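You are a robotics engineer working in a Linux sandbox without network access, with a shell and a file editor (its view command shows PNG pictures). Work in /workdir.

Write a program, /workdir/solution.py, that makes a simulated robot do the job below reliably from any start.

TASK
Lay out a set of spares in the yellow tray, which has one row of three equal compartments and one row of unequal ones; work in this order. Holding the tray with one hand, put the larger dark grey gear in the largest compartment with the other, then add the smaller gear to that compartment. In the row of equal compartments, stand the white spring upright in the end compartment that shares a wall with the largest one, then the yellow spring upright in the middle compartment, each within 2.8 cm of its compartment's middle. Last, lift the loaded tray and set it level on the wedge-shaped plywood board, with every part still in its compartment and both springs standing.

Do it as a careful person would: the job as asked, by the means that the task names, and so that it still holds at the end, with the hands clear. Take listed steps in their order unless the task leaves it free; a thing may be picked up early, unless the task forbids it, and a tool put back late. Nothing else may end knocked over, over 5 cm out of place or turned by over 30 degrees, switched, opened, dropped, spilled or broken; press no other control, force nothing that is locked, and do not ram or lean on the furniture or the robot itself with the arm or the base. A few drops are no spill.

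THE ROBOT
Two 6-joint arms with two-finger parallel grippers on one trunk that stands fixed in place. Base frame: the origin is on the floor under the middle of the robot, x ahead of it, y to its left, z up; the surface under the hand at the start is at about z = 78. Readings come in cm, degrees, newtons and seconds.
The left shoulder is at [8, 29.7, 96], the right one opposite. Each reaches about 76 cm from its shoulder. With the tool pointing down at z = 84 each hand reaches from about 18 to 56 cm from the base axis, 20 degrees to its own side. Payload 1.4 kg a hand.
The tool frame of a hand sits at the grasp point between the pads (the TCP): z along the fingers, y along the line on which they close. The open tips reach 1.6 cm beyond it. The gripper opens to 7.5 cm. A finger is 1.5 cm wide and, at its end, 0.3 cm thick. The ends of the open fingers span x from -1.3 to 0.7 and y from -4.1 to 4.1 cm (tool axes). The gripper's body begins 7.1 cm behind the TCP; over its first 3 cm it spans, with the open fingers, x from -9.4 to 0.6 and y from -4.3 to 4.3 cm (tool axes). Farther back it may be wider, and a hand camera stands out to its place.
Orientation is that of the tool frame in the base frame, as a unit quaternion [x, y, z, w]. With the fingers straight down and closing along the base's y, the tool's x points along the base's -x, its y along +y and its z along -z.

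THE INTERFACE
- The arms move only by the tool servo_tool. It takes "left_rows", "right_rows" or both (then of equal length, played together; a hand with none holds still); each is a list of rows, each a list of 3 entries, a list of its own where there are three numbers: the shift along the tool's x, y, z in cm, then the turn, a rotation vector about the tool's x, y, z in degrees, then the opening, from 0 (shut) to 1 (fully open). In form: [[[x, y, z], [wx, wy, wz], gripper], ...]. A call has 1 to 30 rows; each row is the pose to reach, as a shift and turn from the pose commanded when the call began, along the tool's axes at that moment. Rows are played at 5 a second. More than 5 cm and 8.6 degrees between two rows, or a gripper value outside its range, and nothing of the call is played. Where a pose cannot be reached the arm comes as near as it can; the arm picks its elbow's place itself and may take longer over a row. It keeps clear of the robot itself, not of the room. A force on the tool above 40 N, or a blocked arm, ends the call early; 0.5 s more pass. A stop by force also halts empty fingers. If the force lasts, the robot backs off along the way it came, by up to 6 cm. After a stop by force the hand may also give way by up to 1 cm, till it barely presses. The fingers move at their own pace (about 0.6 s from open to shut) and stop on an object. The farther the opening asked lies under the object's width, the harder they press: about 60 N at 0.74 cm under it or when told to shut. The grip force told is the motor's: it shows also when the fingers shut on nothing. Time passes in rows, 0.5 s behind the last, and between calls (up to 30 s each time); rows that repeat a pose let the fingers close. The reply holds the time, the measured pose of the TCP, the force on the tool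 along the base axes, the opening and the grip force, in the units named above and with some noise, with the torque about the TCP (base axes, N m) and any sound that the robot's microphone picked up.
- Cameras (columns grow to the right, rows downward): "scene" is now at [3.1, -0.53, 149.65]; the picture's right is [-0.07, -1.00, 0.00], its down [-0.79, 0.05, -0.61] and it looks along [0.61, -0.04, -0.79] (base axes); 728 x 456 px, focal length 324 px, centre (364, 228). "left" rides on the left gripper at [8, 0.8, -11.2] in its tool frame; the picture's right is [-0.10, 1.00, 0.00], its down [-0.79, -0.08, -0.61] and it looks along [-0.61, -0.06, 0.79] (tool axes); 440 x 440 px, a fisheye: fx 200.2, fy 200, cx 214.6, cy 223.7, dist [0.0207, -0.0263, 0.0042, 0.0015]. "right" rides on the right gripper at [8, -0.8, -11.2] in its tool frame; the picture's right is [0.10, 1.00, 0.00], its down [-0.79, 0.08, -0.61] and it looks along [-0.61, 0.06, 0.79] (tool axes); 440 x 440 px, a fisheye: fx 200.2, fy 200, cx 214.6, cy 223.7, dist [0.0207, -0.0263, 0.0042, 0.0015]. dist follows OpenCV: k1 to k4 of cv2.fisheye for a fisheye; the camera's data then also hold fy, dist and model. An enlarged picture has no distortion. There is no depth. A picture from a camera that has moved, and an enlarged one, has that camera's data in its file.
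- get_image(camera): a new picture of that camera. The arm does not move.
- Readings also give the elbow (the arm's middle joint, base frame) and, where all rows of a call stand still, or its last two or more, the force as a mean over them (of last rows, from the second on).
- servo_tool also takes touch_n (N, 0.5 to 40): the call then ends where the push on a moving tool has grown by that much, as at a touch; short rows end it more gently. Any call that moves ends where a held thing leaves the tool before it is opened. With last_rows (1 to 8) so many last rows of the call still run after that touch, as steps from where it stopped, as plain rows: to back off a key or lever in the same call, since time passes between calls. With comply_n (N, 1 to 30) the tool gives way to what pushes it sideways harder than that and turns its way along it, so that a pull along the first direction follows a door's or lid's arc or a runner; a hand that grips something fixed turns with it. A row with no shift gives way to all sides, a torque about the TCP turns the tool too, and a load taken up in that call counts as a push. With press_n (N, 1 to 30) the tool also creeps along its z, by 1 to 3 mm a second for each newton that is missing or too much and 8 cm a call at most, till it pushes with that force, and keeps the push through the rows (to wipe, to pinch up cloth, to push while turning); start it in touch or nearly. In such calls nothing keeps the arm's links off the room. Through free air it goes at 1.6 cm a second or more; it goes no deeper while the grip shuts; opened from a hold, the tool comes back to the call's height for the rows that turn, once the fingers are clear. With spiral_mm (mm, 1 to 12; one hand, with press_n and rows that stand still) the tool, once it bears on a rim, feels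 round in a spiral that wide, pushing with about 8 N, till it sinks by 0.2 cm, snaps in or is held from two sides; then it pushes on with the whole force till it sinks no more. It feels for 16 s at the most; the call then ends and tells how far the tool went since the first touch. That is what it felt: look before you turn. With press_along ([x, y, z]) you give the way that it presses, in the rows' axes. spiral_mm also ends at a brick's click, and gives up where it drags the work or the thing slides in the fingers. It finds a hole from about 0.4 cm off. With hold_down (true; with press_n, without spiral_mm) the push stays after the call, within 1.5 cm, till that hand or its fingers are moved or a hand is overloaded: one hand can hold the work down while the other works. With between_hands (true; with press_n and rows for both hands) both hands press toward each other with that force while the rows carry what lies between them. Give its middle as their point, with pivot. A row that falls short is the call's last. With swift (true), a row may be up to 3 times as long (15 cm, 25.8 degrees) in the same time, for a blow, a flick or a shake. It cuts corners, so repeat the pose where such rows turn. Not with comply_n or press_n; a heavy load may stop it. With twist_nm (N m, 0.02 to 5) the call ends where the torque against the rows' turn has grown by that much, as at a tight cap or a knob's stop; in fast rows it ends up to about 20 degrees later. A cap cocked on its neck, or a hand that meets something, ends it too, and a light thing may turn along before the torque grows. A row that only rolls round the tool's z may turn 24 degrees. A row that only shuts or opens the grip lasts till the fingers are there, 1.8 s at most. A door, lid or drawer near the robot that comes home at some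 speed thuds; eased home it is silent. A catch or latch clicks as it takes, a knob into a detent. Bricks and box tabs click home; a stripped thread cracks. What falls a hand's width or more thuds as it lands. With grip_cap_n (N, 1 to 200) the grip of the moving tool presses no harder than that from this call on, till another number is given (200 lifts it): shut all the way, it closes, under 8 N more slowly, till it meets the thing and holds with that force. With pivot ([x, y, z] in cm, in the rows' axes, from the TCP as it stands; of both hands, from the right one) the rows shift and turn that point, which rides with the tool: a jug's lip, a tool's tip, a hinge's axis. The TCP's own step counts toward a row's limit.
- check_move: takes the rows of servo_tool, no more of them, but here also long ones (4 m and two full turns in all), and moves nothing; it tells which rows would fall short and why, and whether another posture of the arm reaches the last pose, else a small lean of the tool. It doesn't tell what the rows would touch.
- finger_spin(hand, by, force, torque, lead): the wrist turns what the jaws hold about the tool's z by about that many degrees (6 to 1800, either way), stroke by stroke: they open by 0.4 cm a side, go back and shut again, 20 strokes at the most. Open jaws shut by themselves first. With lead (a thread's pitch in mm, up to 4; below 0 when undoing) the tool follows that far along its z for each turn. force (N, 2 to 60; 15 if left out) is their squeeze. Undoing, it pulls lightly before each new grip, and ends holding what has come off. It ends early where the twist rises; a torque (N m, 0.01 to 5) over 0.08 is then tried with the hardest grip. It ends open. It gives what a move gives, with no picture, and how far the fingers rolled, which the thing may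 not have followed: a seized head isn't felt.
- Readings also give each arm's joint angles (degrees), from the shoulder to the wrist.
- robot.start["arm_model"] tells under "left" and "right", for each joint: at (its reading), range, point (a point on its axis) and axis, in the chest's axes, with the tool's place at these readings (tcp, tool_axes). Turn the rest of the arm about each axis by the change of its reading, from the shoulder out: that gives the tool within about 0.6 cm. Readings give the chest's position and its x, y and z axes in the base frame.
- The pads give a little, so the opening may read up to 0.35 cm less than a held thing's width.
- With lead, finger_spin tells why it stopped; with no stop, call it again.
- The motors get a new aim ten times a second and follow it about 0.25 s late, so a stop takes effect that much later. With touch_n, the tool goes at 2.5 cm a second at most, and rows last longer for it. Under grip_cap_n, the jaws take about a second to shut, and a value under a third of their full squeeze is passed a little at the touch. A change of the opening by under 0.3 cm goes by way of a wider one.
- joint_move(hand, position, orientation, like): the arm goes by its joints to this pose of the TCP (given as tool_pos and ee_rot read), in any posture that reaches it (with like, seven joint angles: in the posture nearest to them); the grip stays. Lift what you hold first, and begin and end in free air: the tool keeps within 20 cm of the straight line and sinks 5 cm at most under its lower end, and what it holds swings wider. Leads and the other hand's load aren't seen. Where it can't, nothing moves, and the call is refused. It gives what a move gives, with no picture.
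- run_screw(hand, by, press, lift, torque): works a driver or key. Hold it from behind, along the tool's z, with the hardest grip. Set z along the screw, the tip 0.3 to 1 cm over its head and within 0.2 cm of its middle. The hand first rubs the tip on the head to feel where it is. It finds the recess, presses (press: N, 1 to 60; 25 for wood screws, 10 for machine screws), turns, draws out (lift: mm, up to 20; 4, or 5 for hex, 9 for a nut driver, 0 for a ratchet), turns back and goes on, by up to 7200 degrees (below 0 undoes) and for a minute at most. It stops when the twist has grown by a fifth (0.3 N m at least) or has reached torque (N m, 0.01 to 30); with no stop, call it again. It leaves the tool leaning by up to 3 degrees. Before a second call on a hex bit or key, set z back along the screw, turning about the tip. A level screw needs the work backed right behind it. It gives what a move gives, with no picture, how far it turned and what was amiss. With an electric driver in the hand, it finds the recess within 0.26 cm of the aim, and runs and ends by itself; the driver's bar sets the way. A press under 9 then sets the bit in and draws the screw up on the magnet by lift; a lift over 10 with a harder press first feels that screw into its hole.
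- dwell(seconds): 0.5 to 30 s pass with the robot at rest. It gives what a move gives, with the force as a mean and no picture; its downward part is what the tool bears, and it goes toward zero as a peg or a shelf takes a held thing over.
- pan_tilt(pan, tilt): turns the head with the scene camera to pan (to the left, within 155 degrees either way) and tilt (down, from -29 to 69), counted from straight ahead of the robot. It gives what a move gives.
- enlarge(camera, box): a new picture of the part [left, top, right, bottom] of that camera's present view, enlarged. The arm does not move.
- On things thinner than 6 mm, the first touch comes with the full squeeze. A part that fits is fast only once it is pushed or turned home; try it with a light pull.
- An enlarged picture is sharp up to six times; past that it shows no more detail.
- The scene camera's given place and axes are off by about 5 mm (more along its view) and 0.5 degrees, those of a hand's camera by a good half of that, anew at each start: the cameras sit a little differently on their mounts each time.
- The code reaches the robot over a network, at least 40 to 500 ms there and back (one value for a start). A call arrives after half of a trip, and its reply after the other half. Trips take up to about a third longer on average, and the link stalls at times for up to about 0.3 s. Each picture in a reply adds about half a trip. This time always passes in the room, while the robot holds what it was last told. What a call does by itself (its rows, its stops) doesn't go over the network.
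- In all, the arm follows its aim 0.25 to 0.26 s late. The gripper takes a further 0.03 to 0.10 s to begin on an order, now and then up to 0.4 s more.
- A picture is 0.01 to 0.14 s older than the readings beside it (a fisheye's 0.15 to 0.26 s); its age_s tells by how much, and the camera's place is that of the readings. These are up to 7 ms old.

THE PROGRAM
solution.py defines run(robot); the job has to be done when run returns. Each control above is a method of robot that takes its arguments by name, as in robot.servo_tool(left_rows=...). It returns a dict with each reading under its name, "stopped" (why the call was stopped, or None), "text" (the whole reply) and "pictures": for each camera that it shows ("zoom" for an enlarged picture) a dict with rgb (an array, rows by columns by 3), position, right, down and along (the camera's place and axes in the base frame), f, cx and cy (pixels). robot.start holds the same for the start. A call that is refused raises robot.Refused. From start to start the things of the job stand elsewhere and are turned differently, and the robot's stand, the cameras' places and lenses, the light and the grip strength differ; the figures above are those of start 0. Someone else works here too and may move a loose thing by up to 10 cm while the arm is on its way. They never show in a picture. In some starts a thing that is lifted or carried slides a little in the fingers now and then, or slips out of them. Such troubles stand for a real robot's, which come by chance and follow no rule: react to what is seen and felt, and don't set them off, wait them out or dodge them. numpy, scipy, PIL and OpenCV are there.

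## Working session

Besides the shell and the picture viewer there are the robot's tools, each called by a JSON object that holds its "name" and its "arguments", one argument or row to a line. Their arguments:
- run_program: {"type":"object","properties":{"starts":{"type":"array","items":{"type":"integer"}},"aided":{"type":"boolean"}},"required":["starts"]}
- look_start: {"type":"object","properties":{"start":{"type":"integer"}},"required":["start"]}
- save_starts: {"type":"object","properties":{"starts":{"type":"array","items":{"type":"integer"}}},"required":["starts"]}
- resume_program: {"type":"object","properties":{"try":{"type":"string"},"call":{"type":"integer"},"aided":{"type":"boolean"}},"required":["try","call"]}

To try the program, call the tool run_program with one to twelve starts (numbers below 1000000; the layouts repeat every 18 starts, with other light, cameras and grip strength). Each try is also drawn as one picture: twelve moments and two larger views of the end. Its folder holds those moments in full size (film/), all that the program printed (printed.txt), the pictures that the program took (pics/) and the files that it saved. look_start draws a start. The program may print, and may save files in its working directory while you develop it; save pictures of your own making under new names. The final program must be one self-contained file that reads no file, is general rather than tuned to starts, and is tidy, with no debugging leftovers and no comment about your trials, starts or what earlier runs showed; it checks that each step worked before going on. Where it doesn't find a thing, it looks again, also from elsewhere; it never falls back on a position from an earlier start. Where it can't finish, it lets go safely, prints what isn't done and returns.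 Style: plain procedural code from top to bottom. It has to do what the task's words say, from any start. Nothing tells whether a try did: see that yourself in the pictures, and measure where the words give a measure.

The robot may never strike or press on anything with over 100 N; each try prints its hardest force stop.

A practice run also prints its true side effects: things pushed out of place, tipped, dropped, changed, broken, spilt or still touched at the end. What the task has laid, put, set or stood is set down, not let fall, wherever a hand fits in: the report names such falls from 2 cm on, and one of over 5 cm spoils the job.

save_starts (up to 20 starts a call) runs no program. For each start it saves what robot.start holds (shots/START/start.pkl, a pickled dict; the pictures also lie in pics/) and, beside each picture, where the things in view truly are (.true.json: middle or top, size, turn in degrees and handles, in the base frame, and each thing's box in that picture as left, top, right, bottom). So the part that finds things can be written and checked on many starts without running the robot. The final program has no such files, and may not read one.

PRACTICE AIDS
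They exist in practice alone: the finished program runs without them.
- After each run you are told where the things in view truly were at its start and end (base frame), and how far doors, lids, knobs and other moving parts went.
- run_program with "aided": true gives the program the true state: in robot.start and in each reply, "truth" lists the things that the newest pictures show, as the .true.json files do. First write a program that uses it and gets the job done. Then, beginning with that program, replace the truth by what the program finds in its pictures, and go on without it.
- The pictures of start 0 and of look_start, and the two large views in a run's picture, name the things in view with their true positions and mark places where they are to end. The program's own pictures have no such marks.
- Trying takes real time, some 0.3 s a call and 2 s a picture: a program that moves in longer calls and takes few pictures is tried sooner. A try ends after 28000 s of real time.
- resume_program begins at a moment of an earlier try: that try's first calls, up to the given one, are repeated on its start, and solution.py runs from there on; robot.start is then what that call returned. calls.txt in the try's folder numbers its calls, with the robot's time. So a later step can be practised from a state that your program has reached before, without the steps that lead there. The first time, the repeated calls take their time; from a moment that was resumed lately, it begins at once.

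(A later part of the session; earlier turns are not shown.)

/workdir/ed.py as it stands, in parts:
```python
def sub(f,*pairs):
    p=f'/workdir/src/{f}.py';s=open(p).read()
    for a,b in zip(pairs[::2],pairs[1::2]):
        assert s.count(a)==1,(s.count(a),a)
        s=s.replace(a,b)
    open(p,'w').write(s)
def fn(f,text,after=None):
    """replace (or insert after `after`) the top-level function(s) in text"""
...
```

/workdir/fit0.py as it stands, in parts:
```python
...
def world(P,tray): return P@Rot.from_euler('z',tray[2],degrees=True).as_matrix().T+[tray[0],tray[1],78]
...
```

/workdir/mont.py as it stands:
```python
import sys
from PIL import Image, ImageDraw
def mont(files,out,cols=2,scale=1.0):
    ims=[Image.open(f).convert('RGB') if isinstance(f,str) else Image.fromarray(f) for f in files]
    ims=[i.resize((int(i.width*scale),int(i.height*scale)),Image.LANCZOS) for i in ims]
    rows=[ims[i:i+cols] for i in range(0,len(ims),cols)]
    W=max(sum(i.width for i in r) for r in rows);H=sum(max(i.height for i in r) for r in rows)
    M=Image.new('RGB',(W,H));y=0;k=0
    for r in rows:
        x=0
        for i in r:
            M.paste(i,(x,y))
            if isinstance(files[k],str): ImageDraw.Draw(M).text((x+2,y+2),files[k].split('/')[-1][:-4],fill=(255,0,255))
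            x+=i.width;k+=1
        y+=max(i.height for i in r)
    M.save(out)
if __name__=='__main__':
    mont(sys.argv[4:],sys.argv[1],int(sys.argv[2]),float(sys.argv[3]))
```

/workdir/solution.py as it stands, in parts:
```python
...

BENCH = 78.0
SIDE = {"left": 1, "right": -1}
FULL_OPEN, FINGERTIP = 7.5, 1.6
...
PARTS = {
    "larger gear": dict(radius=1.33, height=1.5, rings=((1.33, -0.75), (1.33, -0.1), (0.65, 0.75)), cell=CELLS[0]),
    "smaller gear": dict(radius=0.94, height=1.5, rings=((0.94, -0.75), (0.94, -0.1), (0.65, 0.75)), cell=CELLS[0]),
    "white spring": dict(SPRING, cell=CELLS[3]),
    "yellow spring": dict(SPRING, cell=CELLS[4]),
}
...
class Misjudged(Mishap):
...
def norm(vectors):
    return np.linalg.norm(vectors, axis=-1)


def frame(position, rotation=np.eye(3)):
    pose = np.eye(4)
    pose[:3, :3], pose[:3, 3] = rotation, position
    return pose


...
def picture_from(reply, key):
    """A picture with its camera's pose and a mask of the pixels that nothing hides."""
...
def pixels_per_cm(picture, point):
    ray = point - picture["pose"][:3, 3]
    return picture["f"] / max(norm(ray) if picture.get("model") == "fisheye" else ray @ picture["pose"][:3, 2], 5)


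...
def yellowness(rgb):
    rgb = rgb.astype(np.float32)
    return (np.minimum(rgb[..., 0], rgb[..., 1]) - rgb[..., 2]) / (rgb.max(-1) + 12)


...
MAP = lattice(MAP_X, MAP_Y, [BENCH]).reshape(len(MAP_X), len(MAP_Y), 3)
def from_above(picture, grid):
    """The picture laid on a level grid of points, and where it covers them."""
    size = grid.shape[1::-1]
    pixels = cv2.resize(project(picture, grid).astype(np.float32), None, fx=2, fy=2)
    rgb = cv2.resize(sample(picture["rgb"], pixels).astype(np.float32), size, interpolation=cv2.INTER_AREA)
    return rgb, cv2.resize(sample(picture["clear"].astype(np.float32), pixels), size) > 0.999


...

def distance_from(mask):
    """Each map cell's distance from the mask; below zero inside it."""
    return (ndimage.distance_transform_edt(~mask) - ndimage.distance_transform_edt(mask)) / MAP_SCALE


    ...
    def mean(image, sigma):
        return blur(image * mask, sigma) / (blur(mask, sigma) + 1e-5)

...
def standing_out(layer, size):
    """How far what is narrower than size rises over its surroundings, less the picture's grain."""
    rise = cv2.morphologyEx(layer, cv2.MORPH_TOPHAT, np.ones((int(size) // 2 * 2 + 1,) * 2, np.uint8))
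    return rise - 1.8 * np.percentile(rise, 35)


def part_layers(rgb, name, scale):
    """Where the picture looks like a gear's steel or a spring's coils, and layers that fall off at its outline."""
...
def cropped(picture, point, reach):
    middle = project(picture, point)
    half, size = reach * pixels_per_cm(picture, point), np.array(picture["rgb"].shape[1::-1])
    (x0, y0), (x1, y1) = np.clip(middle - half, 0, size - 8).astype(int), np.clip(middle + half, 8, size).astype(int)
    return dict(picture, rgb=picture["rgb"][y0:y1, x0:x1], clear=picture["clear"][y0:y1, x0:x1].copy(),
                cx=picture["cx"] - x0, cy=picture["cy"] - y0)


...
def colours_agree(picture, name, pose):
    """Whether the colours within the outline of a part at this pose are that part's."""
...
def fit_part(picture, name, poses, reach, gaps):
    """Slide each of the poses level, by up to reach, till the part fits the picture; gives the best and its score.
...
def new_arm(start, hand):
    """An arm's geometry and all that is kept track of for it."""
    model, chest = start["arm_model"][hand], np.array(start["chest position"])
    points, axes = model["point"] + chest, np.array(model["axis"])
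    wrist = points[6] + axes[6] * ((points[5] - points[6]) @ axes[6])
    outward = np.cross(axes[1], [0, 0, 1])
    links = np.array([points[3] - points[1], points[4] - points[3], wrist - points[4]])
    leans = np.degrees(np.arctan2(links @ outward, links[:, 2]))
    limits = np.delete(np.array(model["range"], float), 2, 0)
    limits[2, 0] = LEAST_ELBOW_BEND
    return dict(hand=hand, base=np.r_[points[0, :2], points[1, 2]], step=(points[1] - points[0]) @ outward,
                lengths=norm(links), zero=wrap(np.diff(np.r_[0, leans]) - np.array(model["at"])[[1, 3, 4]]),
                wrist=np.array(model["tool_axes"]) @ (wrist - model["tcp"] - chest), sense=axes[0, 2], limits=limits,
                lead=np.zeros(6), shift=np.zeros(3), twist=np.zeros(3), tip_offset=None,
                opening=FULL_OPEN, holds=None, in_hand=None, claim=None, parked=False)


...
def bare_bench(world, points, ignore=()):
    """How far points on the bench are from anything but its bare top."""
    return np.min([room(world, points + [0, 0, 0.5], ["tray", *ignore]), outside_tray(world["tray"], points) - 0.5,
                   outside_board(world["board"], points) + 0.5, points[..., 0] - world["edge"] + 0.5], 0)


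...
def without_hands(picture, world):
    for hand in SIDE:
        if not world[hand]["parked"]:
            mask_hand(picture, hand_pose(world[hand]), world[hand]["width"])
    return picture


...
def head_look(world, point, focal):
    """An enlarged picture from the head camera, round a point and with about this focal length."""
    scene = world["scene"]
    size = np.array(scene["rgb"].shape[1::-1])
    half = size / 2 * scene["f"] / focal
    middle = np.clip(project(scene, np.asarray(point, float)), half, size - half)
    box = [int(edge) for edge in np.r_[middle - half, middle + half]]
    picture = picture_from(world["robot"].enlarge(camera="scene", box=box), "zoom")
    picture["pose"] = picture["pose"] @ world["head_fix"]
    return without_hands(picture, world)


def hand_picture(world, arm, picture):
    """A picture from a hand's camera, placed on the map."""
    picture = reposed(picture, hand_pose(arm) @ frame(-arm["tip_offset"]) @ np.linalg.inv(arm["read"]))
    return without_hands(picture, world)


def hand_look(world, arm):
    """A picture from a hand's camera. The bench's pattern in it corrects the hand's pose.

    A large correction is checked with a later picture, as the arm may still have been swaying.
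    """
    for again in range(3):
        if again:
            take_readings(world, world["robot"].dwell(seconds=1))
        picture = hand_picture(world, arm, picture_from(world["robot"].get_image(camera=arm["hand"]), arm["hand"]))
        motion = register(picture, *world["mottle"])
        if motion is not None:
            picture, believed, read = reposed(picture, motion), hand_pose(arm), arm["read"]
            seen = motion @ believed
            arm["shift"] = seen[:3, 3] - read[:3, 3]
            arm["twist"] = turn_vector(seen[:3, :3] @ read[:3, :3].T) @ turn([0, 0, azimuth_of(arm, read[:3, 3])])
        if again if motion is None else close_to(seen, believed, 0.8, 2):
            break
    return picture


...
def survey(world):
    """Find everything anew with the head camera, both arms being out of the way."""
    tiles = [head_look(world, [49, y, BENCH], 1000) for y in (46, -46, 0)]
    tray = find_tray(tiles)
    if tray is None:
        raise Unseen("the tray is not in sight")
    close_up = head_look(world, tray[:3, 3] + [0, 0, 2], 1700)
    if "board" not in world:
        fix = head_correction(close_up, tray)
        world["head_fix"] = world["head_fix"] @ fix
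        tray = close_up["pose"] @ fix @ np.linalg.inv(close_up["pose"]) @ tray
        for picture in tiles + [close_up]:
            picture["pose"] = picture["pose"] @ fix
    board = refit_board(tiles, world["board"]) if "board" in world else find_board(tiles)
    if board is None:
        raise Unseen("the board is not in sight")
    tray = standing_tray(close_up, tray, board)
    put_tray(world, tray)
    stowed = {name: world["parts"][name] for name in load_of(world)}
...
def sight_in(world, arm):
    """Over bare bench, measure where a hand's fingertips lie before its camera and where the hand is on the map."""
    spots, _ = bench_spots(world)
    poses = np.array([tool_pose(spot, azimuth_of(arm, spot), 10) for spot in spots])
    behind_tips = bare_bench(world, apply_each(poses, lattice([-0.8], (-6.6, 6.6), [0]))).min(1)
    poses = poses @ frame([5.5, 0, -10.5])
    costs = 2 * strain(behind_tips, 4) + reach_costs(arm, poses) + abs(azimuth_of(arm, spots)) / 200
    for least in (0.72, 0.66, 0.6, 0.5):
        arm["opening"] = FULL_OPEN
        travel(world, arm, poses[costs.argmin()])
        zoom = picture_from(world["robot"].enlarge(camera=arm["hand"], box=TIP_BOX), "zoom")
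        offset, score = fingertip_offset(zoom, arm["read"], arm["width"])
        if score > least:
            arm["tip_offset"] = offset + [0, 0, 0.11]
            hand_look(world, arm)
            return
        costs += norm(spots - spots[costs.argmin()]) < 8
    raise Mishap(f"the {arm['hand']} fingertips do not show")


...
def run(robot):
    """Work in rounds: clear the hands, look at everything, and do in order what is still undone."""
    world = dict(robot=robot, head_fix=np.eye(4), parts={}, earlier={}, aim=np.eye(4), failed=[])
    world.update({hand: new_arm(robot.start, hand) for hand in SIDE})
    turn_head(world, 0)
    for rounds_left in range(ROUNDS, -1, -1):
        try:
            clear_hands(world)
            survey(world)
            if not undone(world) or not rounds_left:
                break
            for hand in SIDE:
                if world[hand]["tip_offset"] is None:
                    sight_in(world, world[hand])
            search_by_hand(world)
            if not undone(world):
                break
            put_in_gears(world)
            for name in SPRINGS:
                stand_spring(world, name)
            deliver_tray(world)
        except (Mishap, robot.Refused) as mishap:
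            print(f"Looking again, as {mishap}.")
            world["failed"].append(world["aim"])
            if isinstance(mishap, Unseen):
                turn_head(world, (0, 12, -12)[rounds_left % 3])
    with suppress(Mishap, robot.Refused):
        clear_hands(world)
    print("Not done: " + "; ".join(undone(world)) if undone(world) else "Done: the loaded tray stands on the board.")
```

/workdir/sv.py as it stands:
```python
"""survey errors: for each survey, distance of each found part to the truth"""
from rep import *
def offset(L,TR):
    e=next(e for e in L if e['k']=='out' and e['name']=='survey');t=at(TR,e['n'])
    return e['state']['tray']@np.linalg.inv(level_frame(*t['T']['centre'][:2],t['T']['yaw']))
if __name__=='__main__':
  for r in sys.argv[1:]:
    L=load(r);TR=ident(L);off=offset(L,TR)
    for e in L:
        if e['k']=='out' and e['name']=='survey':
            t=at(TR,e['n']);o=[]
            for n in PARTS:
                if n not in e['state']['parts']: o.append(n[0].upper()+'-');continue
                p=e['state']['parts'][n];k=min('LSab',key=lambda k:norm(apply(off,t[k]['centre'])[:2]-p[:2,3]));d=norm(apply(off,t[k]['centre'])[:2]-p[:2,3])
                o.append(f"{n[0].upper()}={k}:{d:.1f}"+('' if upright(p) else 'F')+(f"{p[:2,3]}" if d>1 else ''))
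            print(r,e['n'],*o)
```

View /workdir/v/m123457.png

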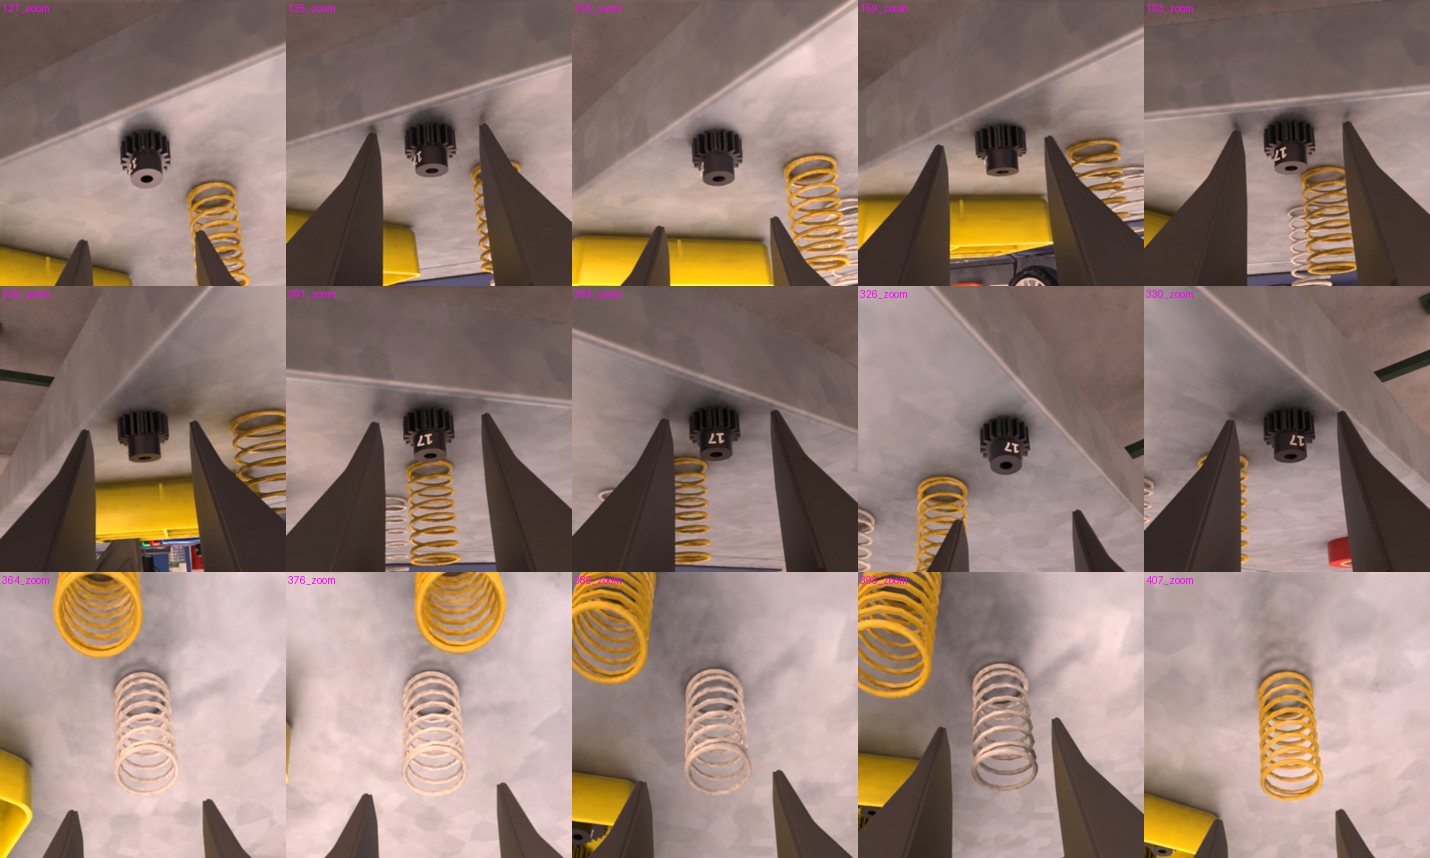

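```bash
cd /workdir && cat > t40.py <<'EOF'
import numpy as np, cv2, glob, json
import solution as S
def load(p):
    j=json.load(open(p[:-4]+'.json')); j['rgb']=cv2.imread(p)[...,::-1].copy(); return j
P='runs/025_start123457/pics/'
print(json.load(open(P+'125_zoom.json')))
for n,(x,y) in {'121':(223,240),'125':(222,228),'159':(220,228),'193':(223,222),'330':(222,226)}.items():
    rgb=load(P+n+'_zoom.png')['rgb'];ins=rgb[y-32:y+32,x-28:x+28].reshape(-1,3)
    r,g,b=np.percentile(ins,60,0);print(n,r,g,b,'limit',1.2*g+3,'bench',np.median(rgb[S.yellowness(rgb)<0.15],0))
# casts over all runs
import collections
for cam,pat in (('head','007_zoom.png'),('left','*_left.png'),('right','*_right.png')):
    out={}
    for d in sorted(glob.glob('runs/0[12]*_start*')):
        fs=sorted(glob.glob(d+'/pics/'+pat))
        if not fs or (cam!='head' and len(fs)<2): continue
        rgb=cv2.imread(fs[0 if cam=='head' else 1])[...,::-1].astype(float)
        if cam=='head': rgb=rgb[180:300]
        else: rgb=rgb[120:260,120:320]
        m=(rgb.mean(-1)>80)&(np.ptp(rgb,axis=-1)/rgb.max(-1).clip(1)<0.4)
        c=np.median(rgb[m],0);out[d.split('start')[1]]=(c[0]/c[1],c[2]/c[1],c[1])
    a=np.array(list(out.values()));k=list(out)
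    print(cam,len(a),'r/g',np.percentile(a[:,0],[0,5,50,95,100]).round(2),'b/g',np.percentile(a[:,1],[0,5,50,95,100]).round(2),'g',np.percentile(a[:,2],[0,50,100]).round(0),k[a[:,0].argmax()],out.get('123457'))
EOF
python3 t40.py; cat tp.py; cat mk.py; ls ds | head; ls shots | wc -l
```

```text
{'position': [31.76, 19.53, 85.57], 'right': [0.4316, 0.8994, 0.0692], 'down': [0.2664, -0.2004, 0.9428], 'along': [0.8619, -0.3884, -0.326], 'f': 611.8, 'cx': 213.1, 'cy': 279.5, 'age_s': 0.205}
121 46.0 37.0 38.0 limit 47.4 bench [157. 135. 129.]
125 45.0 34.0 34.0 limit 43.8 bench [112.  95.  91.]
159 45.0 35.0 36.0 limit 45.0 bench [112.  96.  91.]
193 45.0 34.0 33.0 limit 43.8 bench [109.  93.  89.]
330 38.0 30.0 30.0 limit 39.0 bench [128. 108. 104.]
head 59 r/g [0.81 0.84 0.89 0.95 0.97] b/g [0.98 1.04 1.09 1.15 1.21] g [114. 160. 228.] 25 (np.float64(0.9180327868852459), np.float64(1.0874316939890711), np.float64(183.0))
left 64 r/g [0.78 0.84 0.89 0.97 1.12] b/g [0.99 1.04 1.1  1.16 1.23] g [104. 144. 192.] 123457 (np.float64(1.1157894736842104), np.float64(1.0), np.float64(190.0))
right 64 r/g [0.73 0.84 0.9  0.96 0.98] b/g [0.96 0.99 1.07 1.13 1.15] g [104. 156. 227.] 4 (np.float64(0.8941176470588236), np.float64(1.1), np.float64(170.0))
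"""perception harness on ds/*.pkl: python3 tp.py [s|h] [pattern]"""
import os;os.environ['OMP_NUM_THREADS']='1'
from rep import *
from show import crop
import time,collections,multiprocessing as mp
cv2.setNumThreads(0)
def snap(p,n,pose,sc,tag):
    c=pose[:3,3];im,o,k=crop((p['rgb']*(.75+.25*p['clear'][...,None])).astype(np.uint8),project(p,c),min(250,int(4*pixels_per_cm(p,c))),200)
    for q in project(p,outline(p,apply(pose,part_points(n)),28)[0]): cv2.circle(im,tuple(((q+.5-o)*k).astype(int).tolist()),1,(255,0,0),-1)
    cv2.putText(im,f'{tag} {n[0].upper()}{sc*100:.0f}',(3,14),0,.5,(255,0,255),1);return (sc if tag[-1]=='x' else 1.1-sc),tag.split(':')[0]+n+str(tag[-1]=='x'),im
def right(c,n,pose,tol=.7):
    t,tilt=c['true'][n];return norm(pose[:2,3]-t[:2])<tol and (n in GEARS or upright(pose)==(not 15<tilt<165))
def one(f):
    R=[];IMS=[];S=[];rng=np.random.default_rng(0)
    for c in pickle.load(open(f,'rb')):
        if c['kind'][0] not in sys.argv[1]: continue
        w=c['w'];w['earlier']={}
        if c['kind']=='hand':
            n=c['name'];p=c['p']
            if p.get('model')=='fisheye': continue
            pose,sc=see_part(w,p,n,*c['args']);there=norm(c['true'][n][0][:2]-c['args'][0][:2])<2;ok=right(c,n,pose)
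            if there and (sc<.55 or not ok) or not there and sc>.3: IMS.append(snap(p,n,pose,sc,c['tag']+('' if there else 'x')))
            R.append(('hand',n,bool(there),sc*(ok or not there)))
        else:
            fits=[];g=find_parts.__globals__;sp=g['see_part']
            def spy(w,p,n,*a): r=sp(w,p,n,*a);fits.append((n,*r,p));return r
            g['see_part']=spy;t0=time.time()
            w['parts']={};[find_parts(w,c['tiles'],c['cl'],{}) for _ in 'ab'];g['see_part']=sp;S.append(time.time()-t0)
            for n in PARTS:
                ok=[f for f in fits if f[0]==n and right(c,n,f[1])];no=[f for f in fits if f[0]==n and not right(c,n,f[1],1.5)]
                good=n in w['parts'] and right(c,n,w['parts'][n]);a=max(ok,key=lambda f:f[2],default=None);b=max(no,key=lambda f:f[2])
                R+=[('head',n,True,a[2] if a else 0),('head',n,False,b[2])]
                if not good: print('WRONG',c['tag'],n)
                if b[2]>.5: IMS.append(snap(b[3],n,b[1],b[2],c['tag']+'x'))
                if a and a[2]<.6: IMS.append(snap(a[3],n,a[1],a[2],c['tag']))
                if not a: t=c['true'][n][0];IMS.append(snap(best_picture(c['tiles'],t),n,frame(t),0,c['tag']+'?'))
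    return R,IMS,S
if __name__=='__main__':
    with mp.Pool(2) as P: out=P.map(one,sorted(glob.glob(f"ds/{sys.argv[2] if len(sys.argv)>2 else ''}*.pkl")),1)
    R,IMS,S=(sum((o[i] for o in out),[]) for i in range(3))
    for k in sorted({r[:2] for r in R}):
        print(*k,'true',*[f'{s*100:.0f}' for s in sorted(r[3] for r in R if r[:3]==(*k,True))[:8]],'| false',*[f'{s*100:.0f}' for s in sorted((r[3] for r in R if r[:3]==(*k,False)),reverse=True)[:8]])
    if S: print('cpu',np.mean(S).round(1),np.max(S).round(1))
    print(len(IMS),'pictures')
    D={}
    for sc,k,im in sorted(IMS,key=lambda x:-x[0]): D.setdefault(k,im)
    if D: mont(list(D.values())[:18],'v/a.png',6,1)
"""cache perception cases of aided runs: python3 mk.py run..."""
from show import *
from sv import offset
for run_ in sys.argv[1:]:
    run_=os.path.basename(run_)
    L=load(run_);TR=ident(L);W=dict(L[-1]['world']);P=pics(L);off=offset(L,TR);seen=set();C=[];W.pop('mottle',0);W['clutter']=W['clutter'].astype(np.float32)
    e=next(e for e in L if e['k']=='out' and e['name']=='survey' and SPRINGS[1] in e['state']['parts']);t=at(TR,e['n'])
    ky=min('ab',key=lambda k:norm(apply(off,t[k]['centre'])-e['state']['parts'][SPRINGS[1]][:3,3]))
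    key=dict(zip(PARTS,['L','S','ab'.replace(ky,''),ky]))
    def true(k): return {n:(apply(off,at(TR,k)[key[n]]['centre']),at(TR,k)[key[n]]['tilt']) for n in PARTS}
    for i,e in enumerate(L):
        if e['k']=='in' and e['name']=='see_part':
            n=e['a'][1][1] if isinstance(e['a'][1],tuple) else e['a'][1][0][1]
            if P[n]['position'][2]<130:
                w=dict(W,**e['state']);p=without_hands(posed(L,n),w);p.pop('state',0)
                C.append(dict(kind='hand',tag=f"{run_[1:3]}/{run_[9:]}:{n}",w=w,p=p,name=e['a'][2],args=e['a'][3:],true=true(e['n'])))
        if e['k']=='in' and e['name']=='find_parts':
            sig=str([at(TR,e['n'])[k]['centre'] for k in 'LSab'])
            if sig in seen: continue
            seen.add(sig)
            C.append(dict(kind='survey',tag=f"{run_[1:3]}/{run_[9:]}:{e['n']}",w=dict(W,**e['state']),tiles=[posed(L,a[1]) for a in e['a'][1]],cl=posed(L,e['a'][2][1]),true=true(e['n'])))
    pickle.dump(C,open(f'ds/{run_}.pkl','wb'))
009_start0.pkl
009_start16.pkl
009_start3.pkl
010_start1.pkl
010_start2.pkl
010_start4.pkl
010_start5.pkl
010_start6.pkl
010_start7.pkl
011_start11.pkl
18
```

```bash
cd /workdir && cat > t41.py <<'EOF'
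import numpy as np, cv2, glob, json
from solution import *
from mont import mont
def load(p):
    j=json.load(open(p[:-4]+'.json')); j['rgb']=cv2.imread(p)[...,::-1].copy()
    for k in ('position','right','down','along'): j[k]=np.array(j[k])
    return picture_from({'pictures':{'a':j}},'a')
P='runs/025_start123457/pics/'
ims=[]
for n,name,(x,y) in [('125','smaller gear',(222,228)),('159','smaller gear',(220,228)),('364','white spring',(220,245)),('376','white spring',(225,245)),('389','white spring',(222,245)),('393','white spring',(222,235))]:
  for g in ((1,1,1),(0.89/1.116,1,1.09)):
    p=load(P+n+'_zoom.png');p['rgb']=np.clip(p['rgb']*np.array(g),0,255).astype(np.uint8)
    ray=p['pose'][:3,:3]@[(x-p['cx'])/p['f'],(y-p['cy'])/p['f'],1];best=(None,-1)
    for dz in (-1.5,-1,-.5,0,.5,1):
        c=p['pose'][:3,3]+ray*(BENCH+dz+PARTS[name]['height']/2-p['pose'][2,3])/ray[2]
        v=cropped(p,c,5.2);r=fit_part(v,name,[frame(c)],0.9,lambda q:np.ones(q.shape[:-1])*9)
        if r[1]>best[1]: best=(*r,v)
    pose,sc,v=best
    print(n,name,np.round(g,2),round(sc,2),colours_agree(v,name,pose))
    al,lay=part_layers(v['rgb'],name,pixels_per_cm(v,pose[:3,3]))
    if 'spring' in name and n<'380': ims+=[v['rgb'],np.dstack([al*255]*3).astype(np.uint8)]+[np.dstack([np.clip(standing_out(l,.6*pixels_per_cm(v,pose[:3,3]))*255,0,255)]*3).astype(np.uint8) for l in lay]
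mont(ims,'v/a.png',4,.5)
EOF
python3 t41.py
```

```text
125 smaller gear [1 1 1] 0.84 False
125 smaller gear [0.8  1.   1.09] 0.88 True
159 smaller gear [1 1 1] 0.94 True
159 smaller gear [0.8  1.   1.09] 0.95 True
364 white spring [1 1 1] 0.22 True
364 white spring [0.8  1.   1.09] 0.92 True
376 white spring [1 1 1] 0.24 True
376 white spring [0.8  1.   1.09] 0.94 True
389 white spring [1 1 1] 0.3 True
389 white spring [0.8  1.   1.09] 0.88 True
393 white spring [1 1 1] 0.46 True
393 white spring [0.8  1.   1.09] 0.82 True
```

View /workdir/v/a.png

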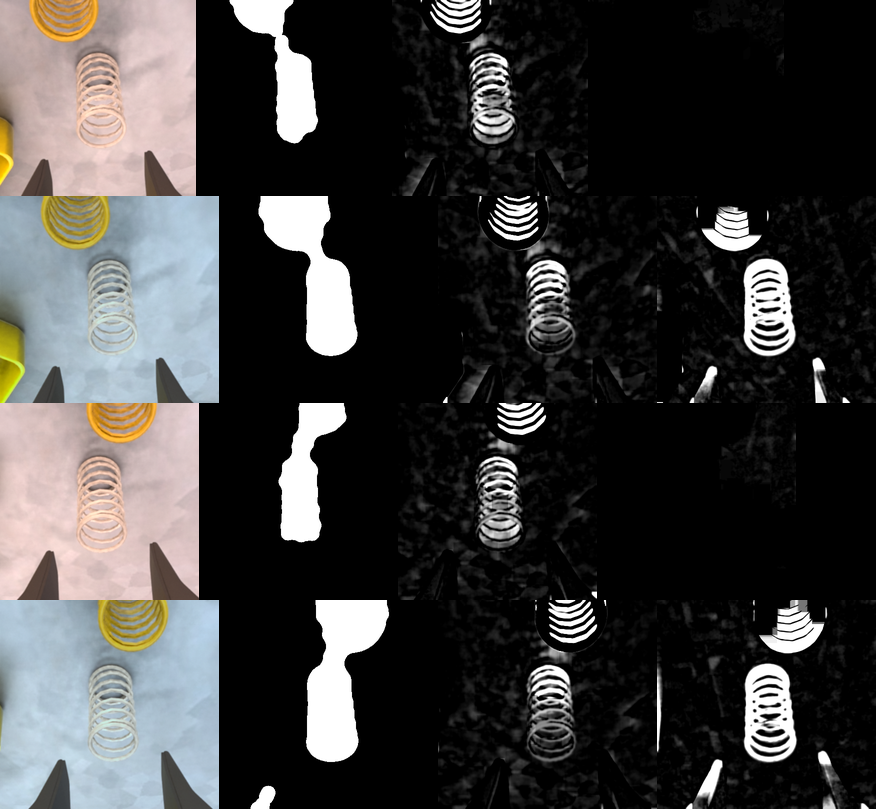

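```bash
cd /workdir && cp -r src src_bak_0430 && cp solution.py solution_024.py.bak && cat ed.py && cat build.sh && cat src/z_debug.py | head -80 && cat show.py | head -40
```

```text
def sub(f,*pairs):
    p=f'/workdir/src/{f}.py';s=open(p).read()
    for a,b in zip(pairs[::2],pairs[1::2]):
        assert s.count(a)==1,(s.count(a),a)
        s=s.replace(a,b)
    open(p,'w').write(s)
def fn(f,text,after=None):
    """replace (or insert after `after`) the top-level function(s) in text"""
    import re
    p=f'/workdir/src/{f}.py';s=open(p).read()
    def where(name):
        a=s.find(f'\ndef {name}(')
        if a<0: return None
        m=re.search(r'\n\n\n(?=\S)',s[a+1:]);return a+1,(a+1+m.start() if m else len(s.rstrip('\n')))
    for t in re.split(r'\n\n\n(?=def )',text.strip('\n')):
        name=re.match(r'def (\w+)',t).group(1);w=where(name)
        if w: s=s[:w[0]]+t+s[w[1]:]
        else:
            w=where(after);s=s[:w[1]]+'\n\n\n'+t+s[w[1]:]
        after=name
    open(p,'w').write(s)
def rm(f,name):
    import re
    p=f'/workdir/src/{f}.py';s=open(p).read();a=s.index(f'\ndef {name}(');m=re.search(r'\n\n\n(?=\S)',s[a+1:])
    open(p,'w').write(s[:a+1]+s[a+1+m.end():] if m else s[:a-1])
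def mvfn(f,name,g,before):
    import re
    s=open(f'/workdir/src/{f}.py').read();a=s.index(f'\ndef {name}(')+1;m=re.search(r'\n\n\n(?=\S)',s[a:]);t=(s[a:a+m.start()] if m else s[a:]).rstrip('\n')
    rm(f,name);sub(g,f'\ndef {before}(','\n'+t+f'\n\n\ndef {before}(')
#!/bin/sh
cd /workdir; cat src/a_base.py src/b_vision.py src/c_motion.py src/d_look.py src/e_plan.py src/f_steps.py > solution.py
[ "$1" = final ] || cat src/z_debug.py >> solution.py
[ "$1" = fault ] && cat src/z_fault.py >> solution.py
python3 -c "import ast;ast.parse(open('solution.py').read())"
python3 lint.py


# ---- debug shim (practice only)
import pickle as _pickle, traceback as _tb, time as _time, copy as _copy
_LOG = []
_NOW = dict(t=0, n=0, truth={})
def _slim(x, depth=0):
    if isinstance(x, dict):
        if 'robot' in x: return 'W'
        if 'lengths' in x: return x['hand']
        if 'rgb' in x: return ('pic', x.get('n'))
        return {k: _slim(v) for k, v in x.items()}
    if isinstance(x, (list, tuple)): return [_slim(v) for v in x] if len(x) < 40 else 'long'
    if isinstance(x, np.ndarray): return x.copy() if x.size < 200 else 'big'
    if callable(x): return 'fn'
    return x
class _Spy:
    def __init__(self, robot):
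        self._r = robot; self.start = robot.start; self.Refused = robot.Refused
        _LOG.append(dict(k='start', r={k: v for k, v in robot.start.items() if k != 'pictures'}))
    def __getattr__(self, name):
        def call(**kw):
            r = getattr(self._r, name)(**kw)
            _NOW['n'] += 1; _NOW['t'] = r.get('time_s', _NOW['t'])
            for p in (r.get('pictures') or {}).values(): p['n'] = _NOW['n']
            _LOG.append(dict(k='call', name=name, kw=kw, r=_copy.deepcopy(r), n=_NOW['n'], t=_NOW['t']))
            r.pop('truth', None)
            return r
        return call
def _state(w):
    s = {k: _copy.deepcopy(w.get(k)) for k in ('tray', 'parts', 'board', 'edge', 'head_fix')}
    for h in SIDE:
        if h in w and 'read' in w[h]: s[h] = _copy.deepcopy(w[h])
    return s
def _spy_on(name):
    f = globals()[name]
    def g(*a, **kw):
        w = a[0] if a and isinstance(a[0], dict) and 'robot' in a[0] else None
        if w is not None: _NOW['world'] = w
        _LOG.append(dict(k='in', name=name, a=_slim(a), kw=_slim(kw), n=_NOW['n'], t=_NOW['t'], state=_state(w) if w else None))
        t0 = _time.process_time()
        try:
            r = f(*a, **kw)
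        except Exception as e:
            _LOG.append(dict(k='err', name=name, e=repr(e), n=_NOW['n'], t=_NOW['t'])); raise
        _LOG.append(dict(k='out', name=name, a=_slim(a), r=_slim(r), n=_NOW['n'], t=_NOW['t'], cpu=_time.process_time() - t0, state=_state(w) if w else None,
                         pose=r['pose'].copy() if isinstance(r, dict) and 'rgb' in r else None))
        return r
    globals()[name] = g
for _n, _f in list(globals().items()):
    if callable(_f) and getattr(_f, '__code__', None) and not _n.startswith('_') and _n not in ('take_readings', 'play', 'follow', 'room', 'other_arm', 'floor_under', 'load_of', 'pose_costs', 'plan_route', 'jaw_width', 'put_tray', 'on_board', 'in_place', 'cell_spots', 'missing_parts', 'clear_view', 'hand_picture') and (
            _f.__code__.co_varnames[:1] == ('world',) or _n in ('register', 'fit_part', 'fit_tray', 'fingertip_offset', 'find_tray', 'find_board')):
        _spy_on(_n)
_run = run
def run(robot):
    try:
        _run(_Spy(robot))
    except Exception:
        print(_tb.format_exc()[-900:])
    finally:
        w = _NOW.get('world', {})
        _LOG.append(dict(k='end', world={k: v for k, v in w.items() if k != 'robot'}))
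        _pickle.dump(_LOG, open('log.pkl', 'wb'))
"""python3 show.py run:n ... -> v/a.png with part fits overlaid"""
from rep import *
def crop(im,c,h,out=300):
    im=cv2.copyMakeBorder(im,400,400,400,400,0);x,y=(np.clip(c,-200,800)+400).astype(int)
    return cv2.resize(im[y-h:y+h,x-h:x+h],(out,out),interpolation=cv2.INTER_CUBIC),np.array([x-h,y-h])-400,out/2/h
def posed(L,n):
    p=picture_from({'pictures':{'a':pics(L)[n]}},'a')
    for e in L:
        if e['k']=='out' and e.get('pose') is not None and e['r']==('pic',n): p['pose']=e['pose'];p['state']=e['state']
    if p.get('model')!='fisheye' and p['pose'][2,3]>130: p['pose']=picture_from({'pictures':{'a':p}},'a')['pose']@L[-1]['world']['head_fix']
    return p
def view(L,n,cm=5,out=300):
    p=posed(L,n);fits=[(e['a'][2],e['r']) for e in L if e['k']=='out' and e['name']=='see_part' and e['a'][1]==('pic',n)]
    c=fits[0][1][0][:3,3] if len(fits)==1 else np.array(at(ident(L),n)['T']['centre'])
    im,o,k=crop(p['rgb'],project(p,c),min(250,int((cm if len(fits)==1 else 10)*pixels_per_cm(p,c))),out)
    for name,(pose,sc) in fits:
        if sc<max(f[1][1] for f in fits if f[0]==name): continue
        for q in project(p,outline(p,apply(pose,part_points(name)),28)[0]): cv2.circle(im,tuple(((q+.5-o)*k).astype(int).tolist()),1,(255,0,0),-1)
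    cv2.putText(im,f'{n}',(3,14),0,.5,(255,0,255),1);return im
if __name__=='__main__':
    C={};ims=[]
    for a in sys.argv[1:]:
        r,ns=a.split(':');L=C.setdefault(r,None) or load(r);C[r]=L
        ims+=[view(L,int(n)) for n in ns.split(',')]
    mont(ims,'v/a.png',4,1)
```

{"name": "save_starts", "arguments": {
  "starts": [100,101,102,103,104,105,106,107,108,109,110,111,112,113,114,115,116,117,118,119]
}}

```text
shots/100: start.pkl, pics/000_scene.true.json, pics/000_right.true.json, pics/000_left.true.json
shots/101: start.pkl, pics/000_scene.true.json, pics/000_right.true.json, pics/000_left.true.json
shots/102: start.pkl, pics/000_scene.true.json, pics/000_right.true.json, pics/000_left.true.json
shots/103: start.pkl, pics/000_scene.true.json, pics/000_right.true.json, pics/000_left.true.json
shots/104: start.pkl, pics/000_scene.true.json, pics/000_right.true.json, pics/000_left.true.json
shots/105: start.pkl, pics/000_scene.true.json, pics/000_right.true.json, pics/000_left.true.json
shots/106: start.pkl, pics/000_scene.true.json, pics/000_right.true.json, pics/000_left.true.json
shots/107: start.pkl, pics/000_scene.true.json, pics/000_right.true.json, pics/000_left.true.json
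shots/108: start.pkl, pics/000_scene.true.json, pics/000_right.true.json, pics/000_left.true.json
shots/109: start.pkl, pics/000_scene.true.json, pics/000_right.true.json, pics/000_left.true.json
shots/110: start.pkl, pics/000_scene.true.json, pics/000_right.true.json, pics/000_left.true.json
shots/111: start.pkl, pics/000_scene.true.json, pics/000_right.true.json, pics/000_left.true.json
shots/112: start.pkl, pics/000_scene.true.json, pics/000_right.true.json, pics/000_left.true.json
shots/113: start.pkl, pics/000_scene.true.json, pics/000_right.true.json, pics/000_left.true.json
shots/114: start.pkl, pics/000_scene.true.json, pics/000_right.true.json, pics/000_left.true.json
shots/115: start.pkl, pics/000_scene.true.json, pics/000_right.true.json, pics/000_left.true.json
shots/116: start.pkl, pics/000_scene.true.json, pics/000_right.true.json, pics/000_left.true.json
shots/117: start.pkl, pics/000_scene.true.json, pics/000_right.true.json, pics/000_left.true.json
shots/118: start.pkl, pics/000_scene.true.json, pics/000_right.true.json, pics/000_left.true.json
shots/119: start.pkl, pics/000_scene.true.json, pics/000_right.true.json, pics/000_left.true.json
```

```bash
cd /workdir && cat > e2.py <<'EOF'
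from ed import *
sub('a_base','BENCH = 78.0\n','BENCH, BENCH_TINT = 78.0, np.array([0.89, 1.0, 1.09])\n')
import subprocess
f=subprocess.check_output("grep -l 'def reposed' src/*.py",shell=True,text=True).strip()[4:-3]
fn(f,'''
def balanced(picture, gains):
    return dict(picture, rgb=np.minimum(picture["rgb"] * gains, 255).round().astype(np.uint8))
''',after='reposed')
fn('b_vision','''
def white_balance(picture, where):
    """Gains for red, green and blue that take out a camera's colour cast, judged by these cells of the bench top."""
    rgb, shown = from_above(picture, MAP)
    camera = picture["pose"][:3, 3]
    steep = norm(MAP - camera) < 1.6 * (camera[2] - BENCH)
    colours = rgb[where & shown & steep & (yellowness(rgb) < 0.3)] + 1
    return BENCH_TINT / np.median(colours / colours[:, 1:2], 0) if len(colours) else np.ones(3)
''',after='distance_from')
sub('c_motion','twist=np.zeros(3), tip_offset=None,','twist=np.zeros(3), tip_offset=None, gains=np.ones(3),')
sub('d_look','''    picture["pose"] = picture["pose"] @ world["head_fix"]
    return without_hands(picture, world)''','''    picture["pose"] = picture["pose"] @ world["head_fix"]
    return without_hands(balanced(picture, world["gains"]), world)''',
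'''np.linalg.inv(arm["read"]))
    return without_hands(picture, world)''','''np.linalg.inv(arm["read"]))
    return without_hands(balanced(picture, arm["gains"]), world)''',
'''    tiles = [head_look(world, [49, y, BENCH], 1000) for y in (46, -46, 0)]
''','''    if "board" not in world:
        world["gains"] *= white_balance(head_look(world, [54, 0, BENCH], 700), abs(MAP[..., 0] - 54) < 8)
    tiles = [head_look(world, [49, y, BENCH], 1000) for y in (46, -46, 0)]
''')
sub('f_steps','''            hand_look(world, arm)
            return
        costs +=''','''            arm["gains"] *= white_balance(hand_look(world, arm), bare_bench(world, MAP) > 1.5)
            return
        costs +=''',
'''"""Over bare bench, measure where a hand's fingertips lie before its camera and where the hand is on the map."""''',
'''"""Over bare bench, measure a hand camera's place on the map, its colour cast, and where the fingertips show."""''',
'head_fix=np.eye(4), parts={}','head_fix=np.eye(4), gains=np.ones(3), parts={}')
EOF
python3 e2.py && ./build.sh final && diff solution.py solution_024.py.bak; awk 'length>120' solution.py
```

```text
15c15
< BENCH, BENCH_TINT = 78.0, np.array([0.89, 1.0, 1.09])
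---
> BENCH = 78.0
236,239d235
< def balanced(picture, gains):
<     return dict(picture, rgb=np.minimum(picture["rgb"] * gains, 255).round().astype(np.uint8))
< 
< 
353,361d348
< def white_balance(picture, where):
<     """Gains for red, green and blue that take out a camera's colour cast, judged by these cells of the bench top."""
<     rgb, shown = from_above(picture, MAP)
<     camera = picture["pose"][:3, 3]
<     steep = norm(MAP - camera) < 1.6 * (camera[2] - BENCH)
<     colours = rgb[where & shown & steep & (yellowness(rgb) < 0.3)] + 1
<     return BENCH_TINT / np.median(colours / colours[:, 1:2], 0) if len(colours) else np.ones(3)
< 
< 
795c782
<                 lead=np.zeros(6), shift=np.zeros(3), twist=np.zeros(3), tip_offset=None, gains=np.ones(3),
---
>                 lead=np.zeros(6), shift=np.zeros(3), twist=np.zeros(3), tip_offset=None,
1042c1029
<     return without_hands(balanced(picture, world["gains"]), world)
---
>     return without_hands(picture, world)
1048c1035
<     return without_hands(balanced(picture, arm["gains"]), world)
---
>     return without_hands(picture, world)
1175,1176d1161
<     if "board" not in world:
<         world["gains"] *= white_balance(head_look(world, [54, 0, BENCH], 700), abs(MAP[..., 0] - 54) < 8)
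1581c1566
<     """Over bare bench, measure a hand camera's place on the map, its colour cast, and where the fingertips show."""
---
>     """Over bare bench, measure where a hand's fingertips lie before its camera and where the hand is on the map."""
1594c1579
<             arm["gains"] *= white_balance(hand_look(world, arm), bare_bench(world, MAP) > 1.5)
---
>             hand_look(world, arm)
1859c1844
<     world = dict(robot=robot, head_fix=np.eye(4), gains=np.ones(3), parts={}, earlier={}, aim=np.eye(4), failed=[])
---
>     world = dict(robot=robot, head_fix=np.eye(4), parts={}, earlier={}, aim=np.eye(4), failed=[])
```

{"name": "save_starts", "arguments": {
  "starts": [120,121,122,123,124,125,126,127,128,129,130,131,132,133,134,135,136,137,138,139]
}}

```text
shots/120: start.pkl, pics/000_scene.true.json, pics/000_right.true.json, pics/000_left.true.json
shots/121: start.pkl, pics/000_scene.true.json, pics/000_right.true.json, pics/000_left.true.json
shots/122: start.pkl, pics/000_scene.true.json, pics/000_right.true.json, pics/000_left.true.json
shots/123: start.pkl, pics/000_scene.true.json, pics/000_right.true.json, pics/000_left.true.json
shots/124: start.pkl, pics/000_scene.true.json, pics/000_right.true.json, pics/000_left.true.json
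shots/125: start.pkl, pics/000_scene.true.json, pics/000_right.true.json, pics/000_left.true.json
shots/126: start.pkl, pics/000_scene.true.json, pics/000_right.true.json, pics/000_left.true.json
shots/127: start.pkl, pics/000_scene.true.json, pics/000_right.true.json, pics/000_left.true.json
shots/128: start.pkl, pics/000_scene.true.json, pics/000_right.true.json, pics/000_left.true.json
shots/129: start.pkl, pics/000_scene.true.json, pics/000_right.true.json, pics/000_left.true.json
shots/130: start.pkl, pics/000_scene.true.json, pics/000_right.true.json, pics/000_left.true.json
shots/131: start.pkl, pics/000_scene.true.json, pics/000_right.true.json, pics/000_left.true.json
shots/132: start.pkl, pics/000_scene.true.json, pics/000_right.true.json, pics/000_left.true.json
shots/133: start.pkl, pics/000_scene.true.json, pics/000_right.true.json, pics/000_left.true.json
shots/134: start.pkl, pics/000_scene.true.json, pics/000_right.true.json, pics/000_left.true.json
shots/135: start.pkl, pics/000_scene.true.json, pics/000_right.true.json, pics/000_left.true.json
shots/136: start.pkl, pics/000_scene.true.json, pics/000_right.true.json, pics/000_left.true.json
shots/137: start.pkl, pics/000_scene.true.json, pics/000_right.true.json, pics/000_left.true.json
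shots/138: start.pkl, pics/000_scene.true.json, pics/000_right.true.json, pics/000_left.true.json
shots/139: start.pkl, pics/000_scene.true.json, pics/000_right.true.json, pics/000_left.true.json
```

{"name": "save_starts", "arguments": {
  "starts": [140,141,142,143,144,145,146,147,148,149,150,151,152,153,154,155,156,157,158,159]
}}

```text
shots/140: start.pkl, pics/000_scene.true.json, pics/000_right.true.json, pics/000_left.true.json
shots/141: start.pkl, pics/000_scene.true.json, pics/000_right.true.json, pics/000_left.true.json
shots/142: start.pkl, pics/000_scene.true.json, pics/000_right.true.json, pics/000_left.true.json
shots/143: start.pkl, pics/000_scene.true.json, pics/000_right.true.json, pics/000_left.true.json
shots/144: start.pkl, pics/000_scene.true.json, pics/000_right.true.json, pics/000_left.true.json
shots/145: start.pkl, pics/000_scene.true.json, pics/000_right.true.json, pics/000_left.true.json
shots/146: start.pkl, pics/000_scene.true.json, pics/000_right.true.json, pics/000_left.true.json
shots/147: start.pkl, pics/000_scene.true.json, pics/000_right.true.json, pics/000_left.true.json
shots/148: start.pkl, pics/000_scene.true.json, pics/000_right.true.json, pics/000_left.true.json
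shots/149: start.pkl, pics/000_scene.true.json, pics/000_right.true.json, pics/000_left.true.json
shots/150: start.pkl, pics/000_scene.true.json, pics/000_right.true.json, pics/000_left.true.json
shots/151: start.pkl, pics/000_scene.true.json, pics/000_right.true.json, pics/000_left.true.json
shots/152: start.pkl, pics/000_scene.true.json, pics/000_right.true.json, pics/000_left.true.json
shots/153: start.pkl, pics/000_scene.true.json, pics/000_right.true.json, pics/000_left.true.json
shots/154: start.pkl, pics/000_scene.true.json, pics/000_right.true.json, pics/000_left.true.json
shots/155: start.pkl, pics/000_scene.true.json, pics/000_right.true.json, pics/000_left.true.json
shots/156: start.pkl, pics/000_scene.true.json, pics/000_right.true.json, pics/000_left.true.json
shots/157: start.pkl, pics/000_scene.true.json, pics/000_right.true.json, pics/000_left.true.json
shots/158: start.pkl, pics/000_scene.true.json, pics/000_right.true.json, pics/000_left.true.json
shots/159: start.pkl, pics/000_scene.true.json, pics/000_right.true.json, pics/000_left.true.json
```

{"name": "save_starts", "arguments": {
  "starts": [160,161,162,163,164,165,166,167,168,169,170,171,172,173,174,175,176,177,178,179]
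}}

```text
shots/160: start.pkl, pics/000_scene.true.json, pics/000_right.true.json, pics/000_left.true.json
shots/161: start.pkl, pics/000_scene.true.json, pics/000_right.true.json, pics/000_left.true.json
shots/162: start.pkl, pics/000_scene.true.json, pics/000_right.true.json, pics/000_left.true.json
shots/163: start.pkl, pics/000_scene.true.json, pics/000_right.true.json, pics/000_left.true.json
shots/164: start.pkl, pics/000_scene.true.json, pics/000_right.true.json, pics/000_left.true.json
shots/165: start.pkl, pics/000_scene.true.json, pics/000_right.true.json, pics/000_left.true.json
shots/166: start.pkl, pics/000_scene.true.json, pics/000_right.true.json, pics/000_left.true.json
shots/167: start.pkl, pics/000_scene.true.json, pics/000_right.true.json, pics/000_left.true.json
shots/168: start.pkl, pics/000_scene.true.json, pics/000_right.true.json, pics/000_left.true.json
shots/169: start.pkl, pics/000_scene.true.json, pics/000_right.true.json, pics/000_left.true.json
shots/170: start.pkl, pics/000_scene.true.json, pics/000_right.true.json, pics/000_left.true.json
shots/171: start.pkl, pics/000_scene.true.json, pics/000_right.true.json, pics/000_left.true.json
shots/172: start.pkl, pics/000_scene.true.json, pics/000_right.true.json, pics/000_left.true.json
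shots/173: start.pkl, pics/000_scene.true.json, pics/000_right.true.json, pics/000_left.true.json
shots/174: start.pkl, pics/000_scene.true.json, pics/000_right.true.json, pics/000_left.true.json
shots/175: start.pkl, pics/000_scene.true.json, pics/000_right.true.json, pics/000_left.true.json
shots/176: start.pkl, pics/000_scene.true.json, pics/000_right.true.json, pics/000_left.true.json
shots/177: start.pkl, pics/000_scene.true.json, pics/000_right.true.json, pics/000_left.true.json
shots/178: start.pkl, pics/000_scene.true.json, pics/000_right.true.json, pics/000_left.true.json
shots/179: start.pkl, pics/000_scene.true.json, pics/000_right.true.json, pics/000_left.true.json
```

{"name": "save_starts", "arguments": {
  "starts": [180,181,182,183,184,185,186,187,188,189,190,191,192,193,194,195,196,197,198,199]
}}

```text
shots/180: start.pkl, pics/000_scene.true.json, pics/000_right.true.json, pics/000_left.true.json
shots/181: start.pkl, pics/000_scene.true.json, pics/000_right.true.json, pics/000_left.true.json
shots/182: start.pkl, pics/000_scene.true.json, pics/000_right.true.json, pics/000_left.true.json
shots/183: start.pkl, pics/000_scene.true.json, pics/000_right.true.json, pics/000_left.true.json
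shots/184: start.pkl, pics/000_scene.true.json, pics/000_right.true.json, pics/000_left.true.json
shots/185: start.pkl, pics/000_scene.true.json, pics/000_right.true.json, pics/000_left.true.json
shots/186: start.pkl, pics/000_scene.true.json, pics/000_right.true.json, pics/000_left.true.json
shots/187: start.pkl, pics/000_scene.true.json, pics/000_right.true.json, pics/000_left.true.json
shots/188: start.pkl, pics/000_scene.true.json, pics/000_right.true.json, pics/000_left.true.json
shots/189: start.pkl, pics/000_scene.true.json, pics/000_right.true.json, pics/000_left.true.json
shots/190: start.pkl, pics/000_scene.true.json, pics/000_right.true.json, pics/000_left.true.json
shots/191: start.pkl, pics/000_scene.true.json, pics/000_right.true.json, pics/000_left.true.json
shots/192: start.pkl, pics/000_scene.true.json, pics/000_right.true.json, pics/000_left.true.json
shots/193: start.pkl, pics/000_scene.true.json, pics/000_right.true.json, pics/000_left.true.json
shots/194: start.pkl, pics/000_scene.true.json, pics/000_right.true.json, pics/000_left.true.json
shots/195: start.pkl, pics/000_scene.true.json, pics/000_right.true.json, pics/000_left.true.json
shots/196: start.pkl, pics/000_scene.true.json, pics/000_right.true.json, pics/000_left.true.json
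shots/197: start.pkl, pics/000_scene.true.json, pics/000_right.true.json, pics/000_left.true.json
shots/198: start.pkl, pics/000_scene.true.json, pics/000_right.true.json, pics/000_left.true.json
shots/199: start.pkl, pics/000_scene.true.json, pics/000_right.true.json, pics/000_left.true.json
```

{"name": "save_starts", "arguments": {
  "starts": [200,201,202,203,204,205,206,207,208,209,210,211,212,213,214,215,216,217,218,219]
}}

```text
shots/200: start.pkl, pics/000_scene.true.json, pics/000_right.true.json, pics/000_left.true.json
shots/201: start.pkl, pics/000_scene.true.json, pics/000_right.true.json, pics/000_left.true.json
shots/202: start.pkl, pics/000_scene.true.json, pics/000_right.true.json, pics/000_left.true.json
shots/203: start.pkl, pics/000_scene.true.json, pics/000_right.true.json, pics/000_left.true.json
shots/204: start.pkl, pics/000_scene.true.json, pics/000_right.true.json, pics/000_left.true.json
shots/205: start.pkl, pics/000_scene.true.json, pics/000_right.true.json, pics/000_left.true.json
shots/206: start.pkl, pics/000_scene.true.json, pics/000_right.true.json, pics/000_left.true.json
shots/207: start.pkl, pics/000_scene.true.json, pics/000_right.true.json, pics/000_left.true.json
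shots/208: start.pkl, pics/000_scene.true.json, pics/000_right.true.json, pics/000_left.true.json
shots/209: start.pkl, pics/000_scene.true.json, pics/000_right.true.json, pics/000_left.true.json
shots/210: start.pkl, pics/000_scene.true.json, pics/000_right.true.json, pics/000_left.true.json
shots/211: start.pkl, pics/000_scene.true.json, pics/000_right.true.json, pics/000_left.true.json
shots/212: start.pkl, pics/000_scene.true.json, pics/000_right.true.json, pics/000_left.true.json
shots/213: start.pkl, pics/000_scene.true.json, pics/000_right.true.json, pics/000_left.true.json
shots/214: start.pkl, pics/000_scene.true.json, pics/000_right.true.json, pics/000_left.true.json
shots/215: start.pkl, pics/000_scene.true.json, pics/000_right.true.json, pics/000_left.true.json
shots/216: start.pkl, pics/000_scene.true.json, pics/000_right.true.json, pics/000_left.true.json
shots/217: start.pkl, pics/000_scene.true.json, pics/000_right.true.json, pics/000_left.true.json
shots/218: start.pkl, pics/000_scene.true.json, pics/000_right.true.json, pics/000_left.true.json
shots/219: start.pkl, pics/000_scene.true.json, pics/000_right.true.json, pics/000_left.true.json
```

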